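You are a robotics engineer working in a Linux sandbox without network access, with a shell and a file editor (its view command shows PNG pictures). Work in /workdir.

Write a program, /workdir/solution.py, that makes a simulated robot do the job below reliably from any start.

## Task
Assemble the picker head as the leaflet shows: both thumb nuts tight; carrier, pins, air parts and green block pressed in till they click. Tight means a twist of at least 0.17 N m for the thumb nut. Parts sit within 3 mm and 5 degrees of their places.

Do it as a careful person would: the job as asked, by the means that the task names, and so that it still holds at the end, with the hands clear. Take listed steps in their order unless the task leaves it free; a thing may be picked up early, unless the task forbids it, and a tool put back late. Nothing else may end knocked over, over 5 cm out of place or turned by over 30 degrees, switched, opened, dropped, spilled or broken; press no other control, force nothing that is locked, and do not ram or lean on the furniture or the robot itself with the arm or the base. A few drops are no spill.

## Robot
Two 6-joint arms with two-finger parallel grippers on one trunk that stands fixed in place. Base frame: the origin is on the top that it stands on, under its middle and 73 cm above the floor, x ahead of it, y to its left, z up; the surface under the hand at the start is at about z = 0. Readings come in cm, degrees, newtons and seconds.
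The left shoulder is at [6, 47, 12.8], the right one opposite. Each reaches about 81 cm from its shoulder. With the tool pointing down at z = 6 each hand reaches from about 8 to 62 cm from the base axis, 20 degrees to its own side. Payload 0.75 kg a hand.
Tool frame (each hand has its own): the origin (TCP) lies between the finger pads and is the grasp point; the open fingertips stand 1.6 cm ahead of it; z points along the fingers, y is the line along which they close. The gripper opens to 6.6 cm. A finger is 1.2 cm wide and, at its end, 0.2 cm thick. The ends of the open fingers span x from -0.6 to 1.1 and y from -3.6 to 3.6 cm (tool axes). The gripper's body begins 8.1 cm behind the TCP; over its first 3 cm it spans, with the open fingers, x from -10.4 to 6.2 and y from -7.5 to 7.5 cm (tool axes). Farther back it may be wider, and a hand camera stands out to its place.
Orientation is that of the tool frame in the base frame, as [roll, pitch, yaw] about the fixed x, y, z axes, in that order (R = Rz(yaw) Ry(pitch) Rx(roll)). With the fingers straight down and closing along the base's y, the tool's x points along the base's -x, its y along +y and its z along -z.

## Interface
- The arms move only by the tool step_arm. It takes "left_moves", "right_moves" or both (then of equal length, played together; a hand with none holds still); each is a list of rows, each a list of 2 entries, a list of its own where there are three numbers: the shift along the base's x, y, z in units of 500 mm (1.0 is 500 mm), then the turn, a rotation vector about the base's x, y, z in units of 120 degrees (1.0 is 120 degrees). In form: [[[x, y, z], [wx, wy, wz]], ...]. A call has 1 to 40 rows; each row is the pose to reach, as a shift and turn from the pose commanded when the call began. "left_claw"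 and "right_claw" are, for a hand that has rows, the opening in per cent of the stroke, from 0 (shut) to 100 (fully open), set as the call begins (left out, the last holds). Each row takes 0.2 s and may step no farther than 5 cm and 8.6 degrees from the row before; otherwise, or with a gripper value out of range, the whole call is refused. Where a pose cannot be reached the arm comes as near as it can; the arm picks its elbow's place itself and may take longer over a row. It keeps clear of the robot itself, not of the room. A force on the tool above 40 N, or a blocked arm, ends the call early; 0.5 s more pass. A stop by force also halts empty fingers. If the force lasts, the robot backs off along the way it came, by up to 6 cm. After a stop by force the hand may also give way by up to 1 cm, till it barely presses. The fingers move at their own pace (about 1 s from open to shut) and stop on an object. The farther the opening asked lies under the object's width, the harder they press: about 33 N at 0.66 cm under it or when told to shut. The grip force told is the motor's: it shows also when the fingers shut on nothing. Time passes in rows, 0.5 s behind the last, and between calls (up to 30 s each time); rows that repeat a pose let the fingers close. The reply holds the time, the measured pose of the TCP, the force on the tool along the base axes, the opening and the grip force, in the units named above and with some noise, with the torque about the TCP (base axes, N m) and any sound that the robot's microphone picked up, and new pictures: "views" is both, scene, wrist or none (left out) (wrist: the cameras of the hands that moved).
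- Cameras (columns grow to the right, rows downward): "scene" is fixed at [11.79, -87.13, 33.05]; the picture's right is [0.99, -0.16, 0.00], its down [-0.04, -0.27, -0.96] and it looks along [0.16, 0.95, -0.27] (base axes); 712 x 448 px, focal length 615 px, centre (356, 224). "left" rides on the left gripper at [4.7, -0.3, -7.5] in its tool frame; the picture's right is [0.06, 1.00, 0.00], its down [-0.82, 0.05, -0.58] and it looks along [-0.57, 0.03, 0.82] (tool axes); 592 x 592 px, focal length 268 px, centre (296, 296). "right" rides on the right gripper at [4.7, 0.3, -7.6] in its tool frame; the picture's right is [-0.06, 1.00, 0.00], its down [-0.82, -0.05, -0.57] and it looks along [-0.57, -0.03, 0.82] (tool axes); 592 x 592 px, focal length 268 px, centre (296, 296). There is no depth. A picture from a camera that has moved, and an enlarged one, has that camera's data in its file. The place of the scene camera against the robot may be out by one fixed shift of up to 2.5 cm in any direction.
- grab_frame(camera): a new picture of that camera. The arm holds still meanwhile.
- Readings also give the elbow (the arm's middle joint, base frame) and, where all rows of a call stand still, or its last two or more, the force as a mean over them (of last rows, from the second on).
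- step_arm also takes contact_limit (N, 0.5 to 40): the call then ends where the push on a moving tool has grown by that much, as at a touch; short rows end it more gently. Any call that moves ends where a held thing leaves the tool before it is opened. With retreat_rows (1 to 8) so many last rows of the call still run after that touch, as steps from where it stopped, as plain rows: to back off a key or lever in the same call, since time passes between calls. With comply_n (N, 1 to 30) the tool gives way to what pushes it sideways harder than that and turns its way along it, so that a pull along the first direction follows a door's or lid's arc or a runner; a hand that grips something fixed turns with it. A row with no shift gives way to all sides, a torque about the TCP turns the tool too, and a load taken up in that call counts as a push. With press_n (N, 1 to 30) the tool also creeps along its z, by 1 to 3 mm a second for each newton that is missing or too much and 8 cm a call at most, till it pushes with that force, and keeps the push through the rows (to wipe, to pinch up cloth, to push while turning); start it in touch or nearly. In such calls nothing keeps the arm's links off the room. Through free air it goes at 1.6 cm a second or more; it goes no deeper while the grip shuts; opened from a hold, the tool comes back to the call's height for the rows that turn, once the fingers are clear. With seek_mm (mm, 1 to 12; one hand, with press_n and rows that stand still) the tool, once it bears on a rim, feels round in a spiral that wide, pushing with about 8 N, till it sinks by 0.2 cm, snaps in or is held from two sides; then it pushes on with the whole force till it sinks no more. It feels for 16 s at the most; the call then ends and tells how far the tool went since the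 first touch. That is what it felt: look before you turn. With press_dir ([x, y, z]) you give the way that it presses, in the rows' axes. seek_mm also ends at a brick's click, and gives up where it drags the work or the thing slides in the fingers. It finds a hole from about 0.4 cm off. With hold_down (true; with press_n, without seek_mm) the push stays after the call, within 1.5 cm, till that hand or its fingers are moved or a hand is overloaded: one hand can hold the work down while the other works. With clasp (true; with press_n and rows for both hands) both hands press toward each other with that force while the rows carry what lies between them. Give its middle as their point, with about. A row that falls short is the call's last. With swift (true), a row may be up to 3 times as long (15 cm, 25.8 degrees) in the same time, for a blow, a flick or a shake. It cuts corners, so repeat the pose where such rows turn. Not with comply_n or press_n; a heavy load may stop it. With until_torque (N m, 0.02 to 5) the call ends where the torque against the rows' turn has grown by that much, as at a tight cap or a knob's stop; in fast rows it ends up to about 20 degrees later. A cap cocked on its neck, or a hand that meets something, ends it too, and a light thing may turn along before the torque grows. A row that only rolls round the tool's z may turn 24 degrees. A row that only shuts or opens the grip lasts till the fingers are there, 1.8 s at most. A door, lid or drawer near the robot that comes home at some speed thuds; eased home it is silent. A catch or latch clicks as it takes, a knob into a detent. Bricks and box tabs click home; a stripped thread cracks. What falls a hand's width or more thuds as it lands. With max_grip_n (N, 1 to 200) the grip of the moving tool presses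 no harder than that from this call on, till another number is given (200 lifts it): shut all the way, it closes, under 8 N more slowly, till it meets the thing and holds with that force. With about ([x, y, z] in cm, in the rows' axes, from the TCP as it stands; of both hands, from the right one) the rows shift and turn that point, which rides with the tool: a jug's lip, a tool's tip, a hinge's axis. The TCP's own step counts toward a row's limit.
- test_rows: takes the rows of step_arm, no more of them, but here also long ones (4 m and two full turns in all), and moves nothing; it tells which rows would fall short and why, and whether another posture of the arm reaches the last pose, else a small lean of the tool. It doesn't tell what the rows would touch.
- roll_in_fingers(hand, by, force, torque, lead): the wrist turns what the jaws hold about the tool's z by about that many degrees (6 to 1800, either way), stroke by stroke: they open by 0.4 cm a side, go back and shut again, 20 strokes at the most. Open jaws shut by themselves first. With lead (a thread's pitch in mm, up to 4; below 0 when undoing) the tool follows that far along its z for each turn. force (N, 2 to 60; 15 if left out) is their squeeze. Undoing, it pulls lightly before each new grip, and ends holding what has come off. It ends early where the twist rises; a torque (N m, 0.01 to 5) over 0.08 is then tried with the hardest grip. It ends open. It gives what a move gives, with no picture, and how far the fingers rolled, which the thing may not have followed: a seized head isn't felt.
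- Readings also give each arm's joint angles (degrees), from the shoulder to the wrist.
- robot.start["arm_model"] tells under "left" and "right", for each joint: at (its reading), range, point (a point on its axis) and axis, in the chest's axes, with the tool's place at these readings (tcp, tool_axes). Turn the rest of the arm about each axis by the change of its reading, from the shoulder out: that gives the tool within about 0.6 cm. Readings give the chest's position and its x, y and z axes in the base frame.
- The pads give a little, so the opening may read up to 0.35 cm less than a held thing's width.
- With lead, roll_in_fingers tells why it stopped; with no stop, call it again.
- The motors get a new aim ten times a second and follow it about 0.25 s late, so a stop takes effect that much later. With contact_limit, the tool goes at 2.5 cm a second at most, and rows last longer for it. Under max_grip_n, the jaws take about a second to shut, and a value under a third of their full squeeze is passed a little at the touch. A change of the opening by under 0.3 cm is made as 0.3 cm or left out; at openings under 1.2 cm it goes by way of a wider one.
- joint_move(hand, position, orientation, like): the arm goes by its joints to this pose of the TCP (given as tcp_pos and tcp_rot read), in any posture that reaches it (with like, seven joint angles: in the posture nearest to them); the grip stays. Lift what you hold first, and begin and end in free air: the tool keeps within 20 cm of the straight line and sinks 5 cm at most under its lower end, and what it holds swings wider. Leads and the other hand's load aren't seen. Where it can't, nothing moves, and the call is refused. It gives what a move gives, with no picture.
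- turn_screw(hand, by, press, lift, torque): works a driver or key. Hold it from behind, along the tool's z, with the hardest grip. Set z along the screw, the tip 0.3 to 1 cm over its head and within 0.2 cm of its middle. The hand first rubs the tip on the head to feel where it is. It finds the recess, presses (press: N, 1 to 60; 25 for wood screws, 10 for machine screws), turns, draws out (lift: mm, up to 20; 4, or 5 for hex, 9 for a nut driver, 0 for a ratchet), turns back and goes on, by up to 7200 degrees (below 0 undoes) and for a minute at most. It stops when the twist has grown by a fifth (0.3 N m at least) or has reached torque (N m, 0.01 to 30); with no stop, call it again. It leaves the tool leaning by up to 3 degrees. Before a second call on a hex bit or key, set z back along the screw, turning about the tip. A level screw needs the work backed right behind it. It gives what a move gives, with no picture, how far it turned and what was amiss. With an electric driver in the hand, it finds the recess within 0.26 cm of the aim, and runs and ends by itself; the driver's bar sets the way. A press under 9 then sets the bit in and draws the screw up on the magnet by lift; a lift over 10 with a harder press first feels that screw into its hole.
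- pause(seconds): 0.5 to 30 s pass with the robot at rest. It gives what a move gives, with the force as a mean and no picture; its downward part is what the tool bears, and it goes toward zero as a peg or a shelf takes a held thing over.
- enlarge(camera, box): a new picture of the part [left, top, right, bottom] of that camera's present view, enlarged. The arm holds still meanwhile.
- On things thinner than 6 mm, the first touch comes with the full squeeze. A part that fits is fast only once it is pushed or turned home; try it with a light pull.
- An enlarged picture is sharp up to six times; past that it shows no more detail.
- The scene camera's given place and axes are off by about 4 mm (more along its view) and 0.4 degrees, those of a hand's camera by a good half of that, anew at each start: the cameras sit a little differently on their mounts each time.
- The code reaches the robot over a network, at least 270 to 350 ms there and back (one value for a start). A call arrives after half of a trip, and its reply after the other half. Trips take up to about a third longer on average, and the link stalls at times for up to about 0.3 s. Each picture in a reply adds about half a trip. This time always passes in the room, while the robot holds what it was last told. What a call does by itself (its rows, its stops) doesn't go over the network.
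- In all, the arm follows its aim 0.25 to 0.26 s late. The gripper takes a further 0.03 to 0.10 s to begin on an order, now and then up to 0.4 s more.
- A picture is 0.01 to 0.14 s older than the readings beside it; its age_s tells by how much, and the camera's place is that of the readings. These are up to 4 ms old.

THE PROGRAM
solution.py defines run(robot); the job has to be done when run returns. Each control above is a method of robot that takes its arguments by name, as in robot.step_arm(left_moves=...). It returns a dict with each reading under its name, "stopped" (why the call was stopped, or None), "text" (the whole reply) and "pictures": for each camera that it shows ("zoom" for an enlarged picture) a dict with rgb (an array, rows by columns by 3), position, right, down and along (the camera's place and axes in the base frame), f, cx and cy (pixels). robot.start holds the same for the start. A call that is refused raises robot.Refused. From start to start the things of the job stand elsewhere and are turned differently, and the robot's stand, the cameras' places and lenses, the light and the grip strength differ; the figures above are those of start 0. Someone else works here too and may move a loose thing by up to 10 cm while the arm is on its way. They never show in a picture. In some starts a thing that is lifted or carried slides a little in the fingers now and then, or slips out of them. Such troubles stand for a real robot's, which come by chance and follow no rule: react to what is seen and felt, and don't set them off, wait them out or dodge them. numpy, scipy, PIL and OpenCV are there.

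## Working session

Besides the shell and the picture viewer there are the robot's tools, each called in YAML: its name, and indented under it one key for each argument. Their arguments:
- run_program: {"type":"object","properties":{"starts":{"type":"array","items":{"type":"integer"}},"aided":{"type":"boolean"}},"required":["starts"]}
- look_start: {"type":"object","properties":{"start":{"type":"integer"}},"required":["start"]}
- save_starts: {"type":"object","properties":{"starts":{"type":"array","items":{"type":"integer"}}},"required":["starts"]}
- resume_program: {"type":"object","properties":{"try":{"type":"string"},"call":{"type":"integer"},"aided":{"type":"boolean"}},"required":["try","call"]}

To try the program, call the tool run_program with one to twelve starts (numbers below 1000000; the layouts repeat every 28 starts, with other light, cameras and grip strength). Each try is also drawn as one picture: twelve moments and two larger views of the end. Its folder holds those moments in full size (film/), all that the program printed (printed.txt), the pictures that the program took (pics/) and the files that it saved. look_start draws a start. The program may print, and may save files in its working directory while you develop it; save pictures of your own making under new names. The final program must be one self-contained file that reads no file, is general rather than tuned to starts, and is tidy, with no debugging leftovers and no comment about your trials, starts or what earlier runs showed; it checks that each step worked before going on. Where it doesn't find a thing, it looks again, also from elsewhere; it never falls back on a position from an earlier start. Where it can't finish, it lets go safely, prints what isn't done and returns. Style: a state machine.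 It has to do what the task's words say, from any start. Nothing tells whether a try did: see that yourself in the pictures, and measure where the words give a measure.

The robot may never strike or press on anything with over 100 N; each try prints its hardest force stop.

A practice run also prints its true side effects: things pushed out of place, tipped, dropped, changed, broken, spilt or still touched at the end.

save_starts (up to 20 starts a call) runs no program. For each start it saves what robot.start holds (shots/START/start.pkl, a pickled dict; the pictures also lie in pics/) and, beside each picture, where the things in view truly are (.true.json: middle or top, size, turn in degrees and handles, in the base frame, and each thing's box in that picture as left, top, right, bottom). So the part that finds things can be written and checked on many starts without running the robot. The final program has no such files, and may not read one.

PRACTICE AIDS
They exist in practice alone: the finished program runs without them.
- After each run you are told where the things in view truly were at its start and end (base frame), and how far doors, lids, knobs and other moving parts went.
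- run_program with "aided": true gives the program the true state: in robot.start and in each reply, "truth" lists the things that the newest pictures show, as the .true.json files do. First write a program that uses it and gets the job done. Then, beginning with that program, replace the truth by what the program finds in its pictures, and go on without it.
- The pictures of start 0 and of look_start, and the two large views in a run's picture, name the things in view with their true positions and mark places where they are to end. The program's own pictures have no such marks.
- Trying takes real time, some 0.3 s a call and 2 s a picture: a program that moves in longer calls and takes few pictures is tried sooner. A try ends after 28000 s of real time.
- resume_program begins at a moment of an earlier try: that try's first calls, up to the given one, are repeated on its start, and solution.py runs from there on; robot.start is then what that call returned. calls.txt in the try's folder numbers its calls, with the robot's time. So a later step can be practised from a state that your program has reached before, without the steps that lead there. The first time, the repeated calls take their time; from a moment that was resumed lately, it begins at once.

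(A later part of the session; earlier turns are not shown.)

```bash
cd /workdir; ls; wc -l src/*.py dev/*.py; cat src/a_geometry.py src/b_vision.py
```

```text
dev
pics
runs
shots
solution.py
src
start0
t.py
   266 src/a_geometry.py
   266 src/b_vision.py
   188 src/c_models.py
   314 src/d_arm.py
   193 src/e_world.py
   121 src/f_find.py
   286 src/g_plan.py
   363 src/h_job.py
     1 dev/_cfg.py
    65 dev/ba.py
    78 dev/base0.py
     7 dev/build.py
   122 dev/dbg.py
     6 dev/ed.py
    76 dev/fing.py
    25 dev/fr1.py
    27 dev/fr2.py
    21 dev/fr3.py
     8 dev/fr4.py
    23 dev/fr5.py
    21 dev/fr6.py
     5 dev/fr7.py
    30 dev/geo1.py
    33 dev/geo2.py
    20 dev/geo3.py
    52 dev/geo4.py
    18 dev/h1.py
    21 dev/h2.py
     8 dev/kin1.py
    23 dev/kin2.py
    50 dev/kin3.py
    16 dev/leaf.py
     7 dev/leaf2.py
    19 dev/leaf3.py
    13 dev/mont.py
    74 dev/parts0.py
    18 dev/parts1.py
    17 dev/plot.py
    13 dev/recs.py
     9 dev/rect.py
     8 dev/sheet.py
    18 dev/tools.py
    22 dev/x1.py
    17 dev/x2.py
    17 dev/x3.py
    22 dev/x4.py
    10 dev/x5.py
    15 dev/x6.py
     3 dev/x7.py
    19 dev/x8.py
  3074 total
import functools
import itertools
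import math

import cv2
import numpy as np
from scipy.linalg import block_diag
from scipy.spatial import ConvexHull
from scipy.spatial.transform import Rotation

EX, EY, EZ = np.eye(3)


# ----------------------------------------------------------------------------
# Geometry. Lengths are in cm and poses are 4 x 4 matrices.
# ----------------------------------------------------------------------------

def unit(v):
    v = np.asarray(v, float)
    return v / np.maximum(np.linalg.norm(v, axis=-1, keepdims=True), 1e-12)


def norm(v):
    return float(np.linalg.norm(v))


def cross(a, b):
    return np.array([a[1] * b[2] - a[2] * b[1], a[2] * b[0] - a[0] * b[2], a[0] * b[1] - a[1] * b[0]])


def skew(v):
    return np.array([[0, -v[2], v[1]], [v[2], 0, -v[0]], [-v[1], v[0], 0]])


def rot(w):
    """Rotation matrix of a rotation vector in radians."""
    angle = norm(w)
    if angle < 1e-12:
        return np.eye(3)
    k = skew(np.asarray(w) / angle)
    return np.eye(3) + math.sin(angle) * k + (1 - math.cos(angle)) * k @ k


def rotvec(r):
    return Rotation.from_matrix(r[:3, :3]).as_rotvec()


def turn(axis, degrees):
    return rot(np.asarray(axis, float) * math.radians(degrees))


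def angle_between(a, b):
    return math.degrees(math.acos(np.clip(unit(a) @ unit(b), -1, 1)))


def swing(a, b):
    """The shortest rotation that takes direction a to direction b."""
    axis = cross(a, b)
    if norm(axis) < 1e-9:
        axis = cross(a, EX if abs(a[0]) < 0.9 else EY)
    return turn(unit(axis), angle_between(a, b))


def pose(p=(0, 0, 0), r=None):
    t = np.eye(4)
    t[:3, 3] = p
    if r is not None:
        t[:3, :3] = r
    return t


def inv(t):
    return pose(-t[:3, :3].T @ t[:3, 3], t[:3, :3].T)


def apply(t, points):
    return np.asarray(points, float) @ t[:3, :3].T + t[:3, 3]


def shifted(t, shift):
    return pose(t[:3, 3] + shift, t[:3, :3])


def lifted(poses, height):
    poses = np.array(poses)
    poses[..., 2, 3] += height
    return poses


def twisted(t, twist, centre):
    """Pose t after a shift twist[:3] and a turn twist[3:] about centre."""
    r = rot(twist[3:])
    return pose(centre + twist[:3] + r @ (t[:3, 3] - centre), r @ t[:3, :3])


def twist_between(a, b):
    """The twist about a's origin that takes pose a to pose b."""
    return np.r_[b[:3, 3] - a[:3, 3], rotvec(b[:3, :3] @ a[:3, :3].T)]


def blend(a, b, share):
    return twisted(a, twist_between(a, b) * share, a[:3, 3])


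def heading_of(t):
    return math.degrees(math.atan2(t[1, 0], t[0, 0]))


def spread(cm, degrees):
    """Covariance of a twist from its standard deviations."""
    return np.diag(np.r_[np.ones(3) * cm, np.radians(np.ones(3) * degrees)] ** 2)


def circle(radius, sides=32):
    a = np.arange(sides) * 2 * np.pi / sides
    return radius * np.c_[np.cos(a), np.sin(a)]


def oblong(sx, sy, corner):
    """Outline of a rectangle with rounded corners."""
    points = []
    for k, (u, v) in enumerate(((1, 1), (-1, 1), (-1, -1), (1, -1))):
        for a in np.radians(90 * k + np.linspace(0, 90, 5)):
            points.append((u * (sx / 2 - corner) + corner * np.cos(a), v * (sy / 2 - corner) + corner * np.sin(a)))
    return np.array(points)


class Solid:
    """A convex body, as the planes that bound it."""

    def __init__(self, normals, offsets, corners):
        self.normals, self.offsets, self.corners = normals, offsets, corners
        self.bounds = np.array([corners.min(0), corners.max(0)])
        self.centre = self.bounds.mean(0)
        self.radius = np.linalg.norm(corners - self.centre, axis=1).max()

    @staticmethod
    def around(corners):
        corners = np.asarray(corners, float)
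        planes = np.unique(ConvexHull(corners).equations.round(5), axis=0)
        return Solid(planes[:, :3], -planes[:, 3], corners)

    @staticmethod
    def box(x, y, z):
        return Solid.around([(a, b, c) for a in x for b in y for c in z])

    def moved(self, t):
        normals = self.normals @ t[:3, :3].T
        return Solid(normals, self.offsets + normals @ t[:3, 3], apply(t, self.corners))

    def gap(self, points):
        """How far each point is outside (never more than the true distance)."""
        return (points @ self.normals.T - self.offsets).max(-1)

    def hides(self, points, eye, margin):
        """Which points cannot be seen from eye, were the body grown by margin."""
        hidden = np.zeros(len(points), bool)
        ray, to_centre = points - eye, self.centre - eye
        share = np.clip(ray @ to_centre / (ray * ray).sum(1), 0, 1)
        near = np.linalg.norm(ray * share[:, None] - to_centre, axis=1) < self.radius + 2 * max(margin, 0)
        if near.any():
            a = points[near] @ self.normals.T - self.offsets - margin
            b = self.normals @ eye - self.offsets - margin
            t = a / np.where(np.abs(a - b) < 1e-9, 1e-9, a - b)
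            enter, leave = np.where(a > 0, t, 0).max(1), np.where(b > 0, t, 1).min(1)
            hidden[near] = (enter < leave) & ~((a > 0) & (b > 0)).any(1)
        return hidden


class Shape:
    """A rigid thing as cameras see it: points on its edges, coloured points on its faces, convex solids.

    A row of edges holds: place, direction, the normals of both faces, crease, weight, depth below the surface
    and colour class. A row of skin holds: place, normal and colour class.
    """

    def __init__(self, step):
        self.step = step
        self.edges = np.zeros((0, 16))
        self.skin = np.zeros((0, 7))
        self.solids = []

    def line(self, a, b, n1, n2, crease=1, weight=1.0, sunk=0.0, colour=-1):
        """An edge between faces with normals n1 and n2; one that is no crease shows only as an outline."""
        count = self.pieces(norm(b - a))
        points = a + np.outer((np.arange(count) + 0.5) / count, b - a)
        weight *= min(1.0, norm(b - a) / count / self.step)
        rest = np.tile(np.r_[unit(b - a), n1, n2, crease, weight, sunk, colour], (count, 1))
        self.edges = np.vstack([self.edges, np.c_[points, rest]])

    def pieces(self, length):
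        return max(1, round(length / self.step))

    def mark(self, outline, z, at=(0, 0), up=1, weight=1.0):
        """An outline drawn on a level face that looks up or (up=-1) down."""
        points = np.c_[outline + at, np.full(len(outline), z)]
        for a, b in zip(points, np.roll(points, -1, 0)):
            self.line(a, b, up * EZ, up * EZ, 1, weight)
        return self

    def hole(self, outline, mouth, z, chamfer, at=(0, 0), up=1, weight=1.0):
        """A hole in a level face, with a chamfer from the outline mouth down to its own outline."""
        self.mark(mouth, z, at, up, 0.5 * weight)
        points = np.c_[outline + at, np.full(len(outline), z - up * chamfer)]
        for a, b in zip(points, np.roll(points, -1, 0)):
            wall = cross(EZ, unit(b - a))
            self.line(a, b, unit(wall + up * EZ), wall, 1, 0.5 * weight, up * chamfer)
        return self

    def bore(self, radius, z, chamfer, **options):
        return self.hole(circle(radius, 24), circle(radius + chamfer, 24), z, chamfer, **options)

    def paint(self, points, normal, colour):
        points = np.atleast_2d(points)
        normals = np.broadcast_to(normal, points.shape)
        self.skin = np.vstack([self.skin, np.c_[points, normals, np.full(len(points), colour)]])
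        return self

    def cap(self, outline, z, shares, colour, up=1):
        """Colours a level face, at the given shares of its outline."""
        for share in shares:
            self.paint(np.c_[outline * share, np.full(len(outline), z)], up * EZ, colour)
        return self

    def loft(self, rings, at=(0, 0), colour=-1, creases=None, weight=1.0):
        """A convex body through outlines at rising heights; creases lists the rings that show as edges."""
        v = np.array([np.c_[outline + at, np.full(len(outline), z)] for z, outline in rings])
        ahead = np.roll(v, -1, 1)
        normals = unit(np.cross(ahead[:-1] - v[:-1], v[1:] - v[:-1]))
        sides = v.shape[1]
        for i in range(len(v)):
            for j in range(sides):
                below = normals[i - 1, j] if i else -EZ
                above = normals[i, j] if i < len(normals) else EZ
                self.line(v[i, j], ahead[i, j], below, above, creases is None or i in creases, weight, 0, colour)
                if i < len(normals):
                    sharp = normals[i, j - 1] @ above < 0.8
                    self.line(v[i, j], v[i + 1, j], normals[i, j - 1], above, sharp, weight, 0, colour)
                    if colour >= 0 and v[i + 1, j, 2] - v[i, j, 2] > 0.3:
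                        self._paint_side(v[i, j], ahead[i, j], v[i + 1, j] - v[i, j], above, colour)
        self.solids.append(Solid.around(v[:, ::2 if sides > 24 else 1].reshape(-1, 3)))
        return self

    def _paint_side(self, a, b, rise, normal, colour):
        spacing = 4 * self.step
        across, up = max(1, int(norm(b - a) / spacing)), max(1, int(norm(rise) / spacing))
        self.paint([a + (b - a) * (i + 0.5) / across + rise * (k + 0.5) / up
                    for i in range(across) for k in range(up)], normal, colour)

    def lathe(self, profile, at=(0, 0), sides=32, **options):
        return self.loft([(z, circle(r, sides)) for z, r in profile], at, **options)

    def block(self, sx, sy, z0, z1, corner, chamfers=(0, 0), at=(0, 0), **options):
        """A box with rounded upright edges, chamfered below and above."""
        low, high = chamfers
        rings = ([(z0, low)] if low else []) + [(z0 + low, 0), (z1 - high, 0)] + ([(z1, high)] if high else [])
        outlines = [(z, oblong(sx - 2 * cut, sy - 2 * cut, max(corner - cut, 0.04))) for z, cut in rings]
        return self.loft(outlines, at, **options)

    def centred(self):
        """Moves the origin from the foot up to half the height."""
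        half = max(s.corners[:, 2].max() for s in self.solids) / 2
        self.edges[:, 2] -= half
        self.skin[:, 2] -= half
        self.solids = [s.moved(pose((0, 0, -half))) for s in self.solids]
        return self

# ----------------------------------------------------------------------------
# Vision: shapes are fitted to the edges in pictures.
# ----------------------------------------------------------------------------

BLUE, GREEN, RED, WARM, DARK, GREY = range(6)


def ramp(x, low, high):
    return np.clip((x - low) / (high - low), 0, 1)


def colour_shares(rgb):
    """How much each pixel is of each colour class, from 0 to 1."""
    r, g, b = np.moveaxis(np.log(rgb + 12), -1, 0)
    blue = ramp(b - r, 0.7, 1.1) * ramp(b - g, 0.35, 0.6)
    green = ramp(g - r, 0.4, 0.75) * ramp(g - b, 0.15, 0.35)
    red = ramp(r - g, 0.45, 0.8) * ramp(r - g - (g - b), 0.2, 0.5)
    warm = ramp(g - b, 0.17, 0.42) * ramp(r - g, -0.15, 0) * (1 - red)
    dark = ramp(rgb.max(-1), 110, 60)
    grey = ramp(2 * g - r - b, 0.25, 0.1) * (1 - np.maximum(np.maximum(blue, red), warm))
    return np.stack([blue, green, red, warm, dark, grey]).astype(np.float32)


class View:
    """A picture, the pose of its camera, and the solids (in the camera's frame) that ride in front of it."""

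    def __init__(self, picture, t, blinds=()):
        self.rgb = np.ascontiguousarray(picture["rgb"][..., :3])
        self.f, self.centre = picture["f"], np.array([picture["cx"], picture["cy"]]) - 0.5
        self.size = np.array(self.rgb.shape[1::-1])
        self.pose = t
        self.blinds = list(blinds)
        self.smooth = cv2.GaussianBlur(self.rgb.astype(np.float32), (0, 0), 0.7)
        self._maps = {}

    @staticmethod
    def given_pose(picture):
        axes = np.array([picture["right"], picture["down"], picture["along"]], float).T
        return pose(picture["position"], Rotation.from_matrix(axes).as_matrix())

    def project(self, points):
        local = apply(inv(self.pose), points)
        return local[..., :2] / np.maximum(local[..., 2:], 0.5) * self.f + self.centre

    def rays(self, pixels):
        flat = (np.asarray(pixels, float) - self.centre) / self.f
        return unit(np.concatenate([flat, np.ones_like(flat[..., :1])], -1) @ self.pose[:3, :3].T)

    def on_level(self, pixels, z):
        rays, eye = self.rays(pixels), self.pose[:3, 3]
        return eye + rays * (z - eye[2]) / np.minimum(rays[..., 2:], -1e-3)

    def shows(self, points, blockers=(), border=3):
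        """Which points lie in the picture with nothing known in front of them."""
        local = apply(inv(self.pose), points)
        pixels = self.project(points)
        seen = (local[:, 2] > 2) & ((pixels > border) & (pixels < self.size - 1 - border)).all(1)
        for solid in self.blinds:
            seen[seen] = ~solid.hides(local[seen], np.zeros(3), 0.06)
        for solid in blockers:
            seen[seen] = ~solid.hides(points[seen], self.pose[:3, 3], 0.05)
        return seen

    def sample(self, pixels):
        pixels = np.asarray(pixels, np.float32)
        grid = pixels.reshape(len(pixels), -1, 2)
        values = cv2.remap(self.smooth, grid, None, cv2.INTER_LINEAR, borderMode=cv2.BORDER_REPLICATE)
        return values.reshape(pixels.shape[:-1] + (3,))

    def maps(self, shrink):
        """Of the shrunken picture: nearness to a sharp edge in each of eight directions, then the colour shares."""
        if shrink not in self._maps:
            small = cv2.resize(self.smooth, None, fx=1 / shrink, fy=1 / shrink, interpolation=cv2.INTER_AREA)
            level = cv2.GaussianBlur(small.mean(2), (0, 0), 1.5) + 25
            sharp = small - cv2.GaussianBlur(small, (0, 0), 2.0)
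            gx, gy = cv2.Sobel(sharp, -1, 1, 0) / 8, cv2.Sobel(sharp, -1, 0, 1) / 8
            xx, xy, yy = [cv2.GaussianBlur(m.mean(2), (0, 0), 0.6) for m in (gx * gx, gx * gy, gy * gy)]
            power = np.hypot(xx - yy, 2 * xy) / level ** 2
            strength, heading = power / (power + 0.018 ** 2), np.arctan2(2 * xy, xx - yy)
            maps = []
            for k in range(8):
                response = strength * np.maximum(np.cos(heading - k * np.pi / 4), 0) ** 3
                maps.append(cv2.GaussianBlur(cv2.dilate(response, np.ones((2, 2))), (0, 0), 0.9))
            self._maps[shrink] = np.uint8(255 * np.concatenate([maps, colour_shares(small)]))
        return self._maps[shrink]


def outline_of(shape, t, view, blockers=(), most=400):
    """The shape's visible edge points at pose t: places, pixels, normals in the picture, weights, hues.

    A row of hues holds the colour class beside the edge and whether the edge is on the silhouette.
    """
    eye = apply(inv(t), view.pose[:3, 3])
    edges = shape.edges
    sight = eye - edges[:, :3]
    front1, front2 = (sight * edges[:, 6:9]).sum(1) > 0, (sight * edges[:, 9:12]).sum(1) > 0
    edges = np.c_[edges, front1 != front2][(front1 != front2) | (front1 & (edges[:, 12] > 0))]
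    pixels = view.project(apply(t, edges[:, :3]))
    edges = edges[((pixels > 0) & (pixels < view.size)).all(1)]
    if len(edges) > 1.5 * most:
        total = np.cumsum(edges[:, 13])
        edges = edges[np.unique(np.searchsorted(total, (np.arange(1.5 * most) + 0.5) * total[-1] / (1.5 * most + 1)))]
        edges[:, 13] = 1
    edges = edges[view.shows(apply(t, edges[:, :3]), blockers)]
    for solid in shape.solids:
        edges = edges[~solid.hides(edges[:, :3] + np.outer(edges[:, 14], EZ), eye, -0.03)]
    points = apply(t, edges[:, :3])
    pixels = view.project(points)
    along = view.project(points + 0.01 * edges[:, 3:6] @ t[:3, :3].T) - pixels
    full = 0.01 * view.f / np.linalg.norm(points - view.pose[:3, 3], axis=1)
    weights = edges[:, 13] * np.minimum(np.linalg.norm(along, axis=1) / full, 1)
    return points, pixels, unit(along)[:, ::-1] * (1, -1), weights, edges[:, 15:].astype(int)


def edge_marks(view, pixels, normals, hues, reach, count=4):
    """Offsets and strengths (0 to 1) of the sharpest edges across each of the given points."""
    offsets = np.arange(-reach - 3, reach + 4)
    across = pixels[:, None] + normals[:, None] * offsets[:, None]
    along = (normals[:, ::-1] * (1, -1))[:, None]
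    strip = sum(view.sample(across + k * along) for k in (-1.5, 0, 1.5)) / 3
    slope = np.linalg.norm(strip[:, 2:] - strip[:, :-2], axis=2) / 2
    level = strip[:, 3:-3].mean(2) + 25
    before, here, after = slope[:, 1:-3], slope[:, 2:-2], slope[:, 3:-1]
    wide = cv2.blur(slope, (13, 1))[:, 2:-2]
    contrast = np.maximum(here - 0.6 * wide, 0) / level
    strength = contrast ** 2 / (contrast ** 2 + 0.03 ** 2) * ((here >= before) & (here > after))
    hued = (hues[:, 0] >= 0) & (hues[:, 0] < DARK)
    if hued.any():
        share = colour_shares(strip[hued])[hues[hued, 0], np.arange(hued.sum())]
        more, less = np.maximum(share[:, :-6], share[:, 6:]), np.minimum(share[:, :-6], share[:, 6:])
        fitting = ramp(more - 0.5 * less * hues[hued, 1:], 0, 0.8)
        strength[hued] *= 1 - 0.8 * share.max(1, keepdims=True) * (1 - fitting)
    places = offsets[3:-3] + 0.5 * (before - after) / np.minimum(before - 2 * here + after, -1e-6)
    best = np.argsort(-strength, 1)[:, :count]
    return np.take_along_axis(places, best, 1), np.take_along_axis(strength, best, 1)


class Fit:
    """A fitted pose, its information matrix, and the share of the outline that met an edge."""

    def __init__(self, t, information, score, count):
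        self.pose, self.information, self.score, self.count = t, information, score, count


def fit_shape(shape, t, views, covariance, blockers=(), blur=(4.0, 2.0, 1.2), prior=None, centre=None, most=400):
    """Fits the pose to the views' edges. blur: the slack (pixels) of each round; covariance: of the prior pose."""
    prior = t if prior is None else prior
    centre = prior[:3, 3] if centre is None else centre
    stiffness = np.linalg.inv(covariance)
    information, score, count = np.zeros((6, 6)), 0.0, 0.0
    for slack in blur:
        rows = []
        for view in views:
            points, pixels, normals, weights, hues = outline_of(shape, t, view, blockers, most)
            if len(points) < 4:
                continue
            local = apply(inv(view.pose), points)
            gradient = np.c_[normals, -(normals * local[:, :2]).sum(1) / local[:, 2]] * view.f / local[:, 2:]
            gradient = gradient @ view.pose[:3, :3].T
            rows.append((np.c_[gradient, np.cross(points - centre, gradient)], weights,
                         *edge_marks(view, pixels, normals, hues, int(2.5 * slack + 2))))
        if not rows:
            return Fit(t, np.zeros((6, 6)), 0.0, 0.0)
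        jacobian, weights, places, strengths = (np.concatenate(r) for r in zip(*rows))
        change = t @ inv(prior)
        drift = np.r_[apply(change, centre) - centre, rotvec(change)]
        step, count = np.zeros(6), weights.sum()
        trust = min(1.0, 60 / count)
        for width in slack * np.array([1.0, 1.0, 0.85, 0.85, 0.7, 0.7]):
            misses = places - (jacobian @ step)[:, None]
            likely = strengths * np.exp(-0.5 * (misses / width) ** 2)
            likely /= likely.sum(1, keepdims=True) + 0.15
            pull = weights * trust / width ** 2
            information = jacobian.T @ (jacobian * (pull * likely.sum(1))[:, None])
            step += np.linalg.solve(information + stiffness,
                                    jacobian.T @ (pull * (likely * misses).sum(1)) - stiffness @ (drift + step))
        misses = places - (jacobian @ step)[:, None]
        score = weights @ (strengths * np.exp(-0.5 * (misses / max(slack, 1.5)) ** 2)).max(1) / count
        t = twisted(t, step, centre)
    return Fit(t, information, score, count)


def skin_of(shape, t, view, blockers=(), most=150):
    """The pixels and colour classes of the shape's visible coloured points."""
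    eye = apply(inv(t), view.pose[:3, 3])
    skin = shape.skin[(unit(eye - shape.skin[:, :3]) * shape.skin[:, 3:6]).sum(1) > 0.3]
    skin = skin[::len(skin) // most + 1]
    skin = skin[view.shows(apply(t, skin[:, :3]), blockers)]
    for solid in shape.solids:
        skin = skin[~solid.hides(skin[:, :3], eye, -0.06)]
    return view.project(apply(t, skin[:, :3])), skin[:, 6].astype(int)


def silhouette(shape, t, view):
    mask = np.zeros(view.size[::-1], np.uint8)
    for solid in shape.solids:
        corners = np.clip(view.project(apply(t, solid.corners)), -5000, 5000)
        cv2.fillConvexPoly(mask, cv2.convexHull(np.int32(corners * 8)), 1, shift=3)
    return mask


def colour_match(shape, t, views, hue, blockers=()):
    """The share of the shape that has its own colours, and the share of its surroundings that has its hue."""
    inside, outside = [], []
    for view in views:
        pixels, colours = skin_of(shape, t, view, blockers)
        if len(pixels) < 4:
            continue
        inside.append(colour_shares(view.sample(pixels))[colours, np.arange(len(colours))].mean())
        if hue < DARK:
            gap = cv2.distanceTransform(1 - silhouette(shape, t, view), cv2.DIST_L2, 3)
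            per_cm = view.f / norm(t[:3, 3] - view.pose[:3, 3])
            rim = np.argwhere((gap > 1.5 + 0.05 * per_cm) & (gap < 2.5 + 0.3 * per_cm))[:, ::-1]
            if len(rim):
                outside.append(colour_shares(view.sample(rim[::len(rim) // 400 + 1]))[hue].mean())
    return float(np.mean(inside or [0])), float(np.mean(outside or [0]))


def slide_scores(shape, t, view, reach, shrink, colour_weight=0.0, blockers=(), most=90):
    """How well the shape matches when slid by up to reach shrunken pixels each way, from 0 to 1."""
    _, pixels, normals, weights, _ = outline_of(shape, t, view, blockers, most)
    layers = np.rint(np.arctan2(normals[:, 1], normals[:, 0]) * 8 / np.pi).astype(int) % 8
    weights = (1 - colour_weight) * weights / (weights.sum() + 3)
    if colour_weight:
        spots, colours = skin_of(shape, t, view, blockers, 40)
        pixels, layers = np.r_[pixels, spots], np.r_[layers, 8 + colours]
        weights = np.r_[weights, np.full(len(spots), colour_weight / (len(spots) + 1))]
    side = 2 * reach + 1
    if not len(pixels):
        return np.zeros((side, side), np.float32)
    maps = view.maps(shrink)
    cells = np.rint((pixels + 0.5) / shrink - 0.5).astype(int) - reach
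    low, high = cells.min(0), cells.max(0) + side
    window = np.full((len(maps), *(high - low)[::-1]), 30, np.uint8)
    a, b = np.maximum(low, 0), np.minimum(high, maps.shape[:0:-1])
    window[:, a[1] - low[1]:b[1] - low[1], a[0] - low[0]:b[0] - low[0]] = maps[:, a[1]:b[1], a[0]:b[0]]
    patches = np.lib.stride_tricks.sliding_window_view(window, (side, side), (1, 2))
    u, v = (cells - low).T
    return np.einsum("i,ijk->jk", np.float32(weights / 255), patches[layers, v, u])


def best_slide(scores, shrink, slack):
    """The best score and its slide in pixels; slides of slack pixels lose a tenth."""
    steps = (np.arange(len(scores)) - len(scores) // 2) * shrink
    scores = scores * (1 - 0.1 * (steps[:, None] ** 2 + steps ** 2) / slack ** 2)
    v, u = np.unravel_index(scores.argmax(), scores.shape)
    return float(scores[v, u]), np.array([steps[u], steps[v]], float)


def match_on_level(shape, t, views, radius, colour_weight, blockers=(), grain=0.13):
    """The best score and pose of the shape when shifted level by up to radius along x and y."""
    steps = np.arange(-radius, radius + 0.01, grain)
    shifts = np.stack([*np.meshgrid(steps, steps), np.zeros((len(steps),) * 2)], -1)
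    total = np.zeros(shifts.shape[:2], np.float32)
    for view in views:
        middle = view.project(t[:3, 3])
        slides = view.project(t[:3, 3] + shifts) - middle
        per_cm = view.f / max(apply(inv(view.pose), t[:3, 3])[2], 3)
        shrink = min((1, 2, 3, 4, 6, 8), key=lambda s: abs(math.log(s / (0.8 * grain * per_cm))))
        reach = min(int(np.abs(slides).max() / shrink) + 1, 120)
        scores = slide_scores(shape, t, view, reach, shrink, colour_weight, blockers)
        scores = cv2.remap(scores, np.float32(slides / shrink + reach), None, cv2.INTER_LINEAR)
        total += 0.5 * (scores + cv2.dilate(scores, np.ones((5, 5))))
    best = np.unravel_index(total.argmax(), total.shape)
    return float(total[best]) / len(views), shifted(t, shifts[best])
```

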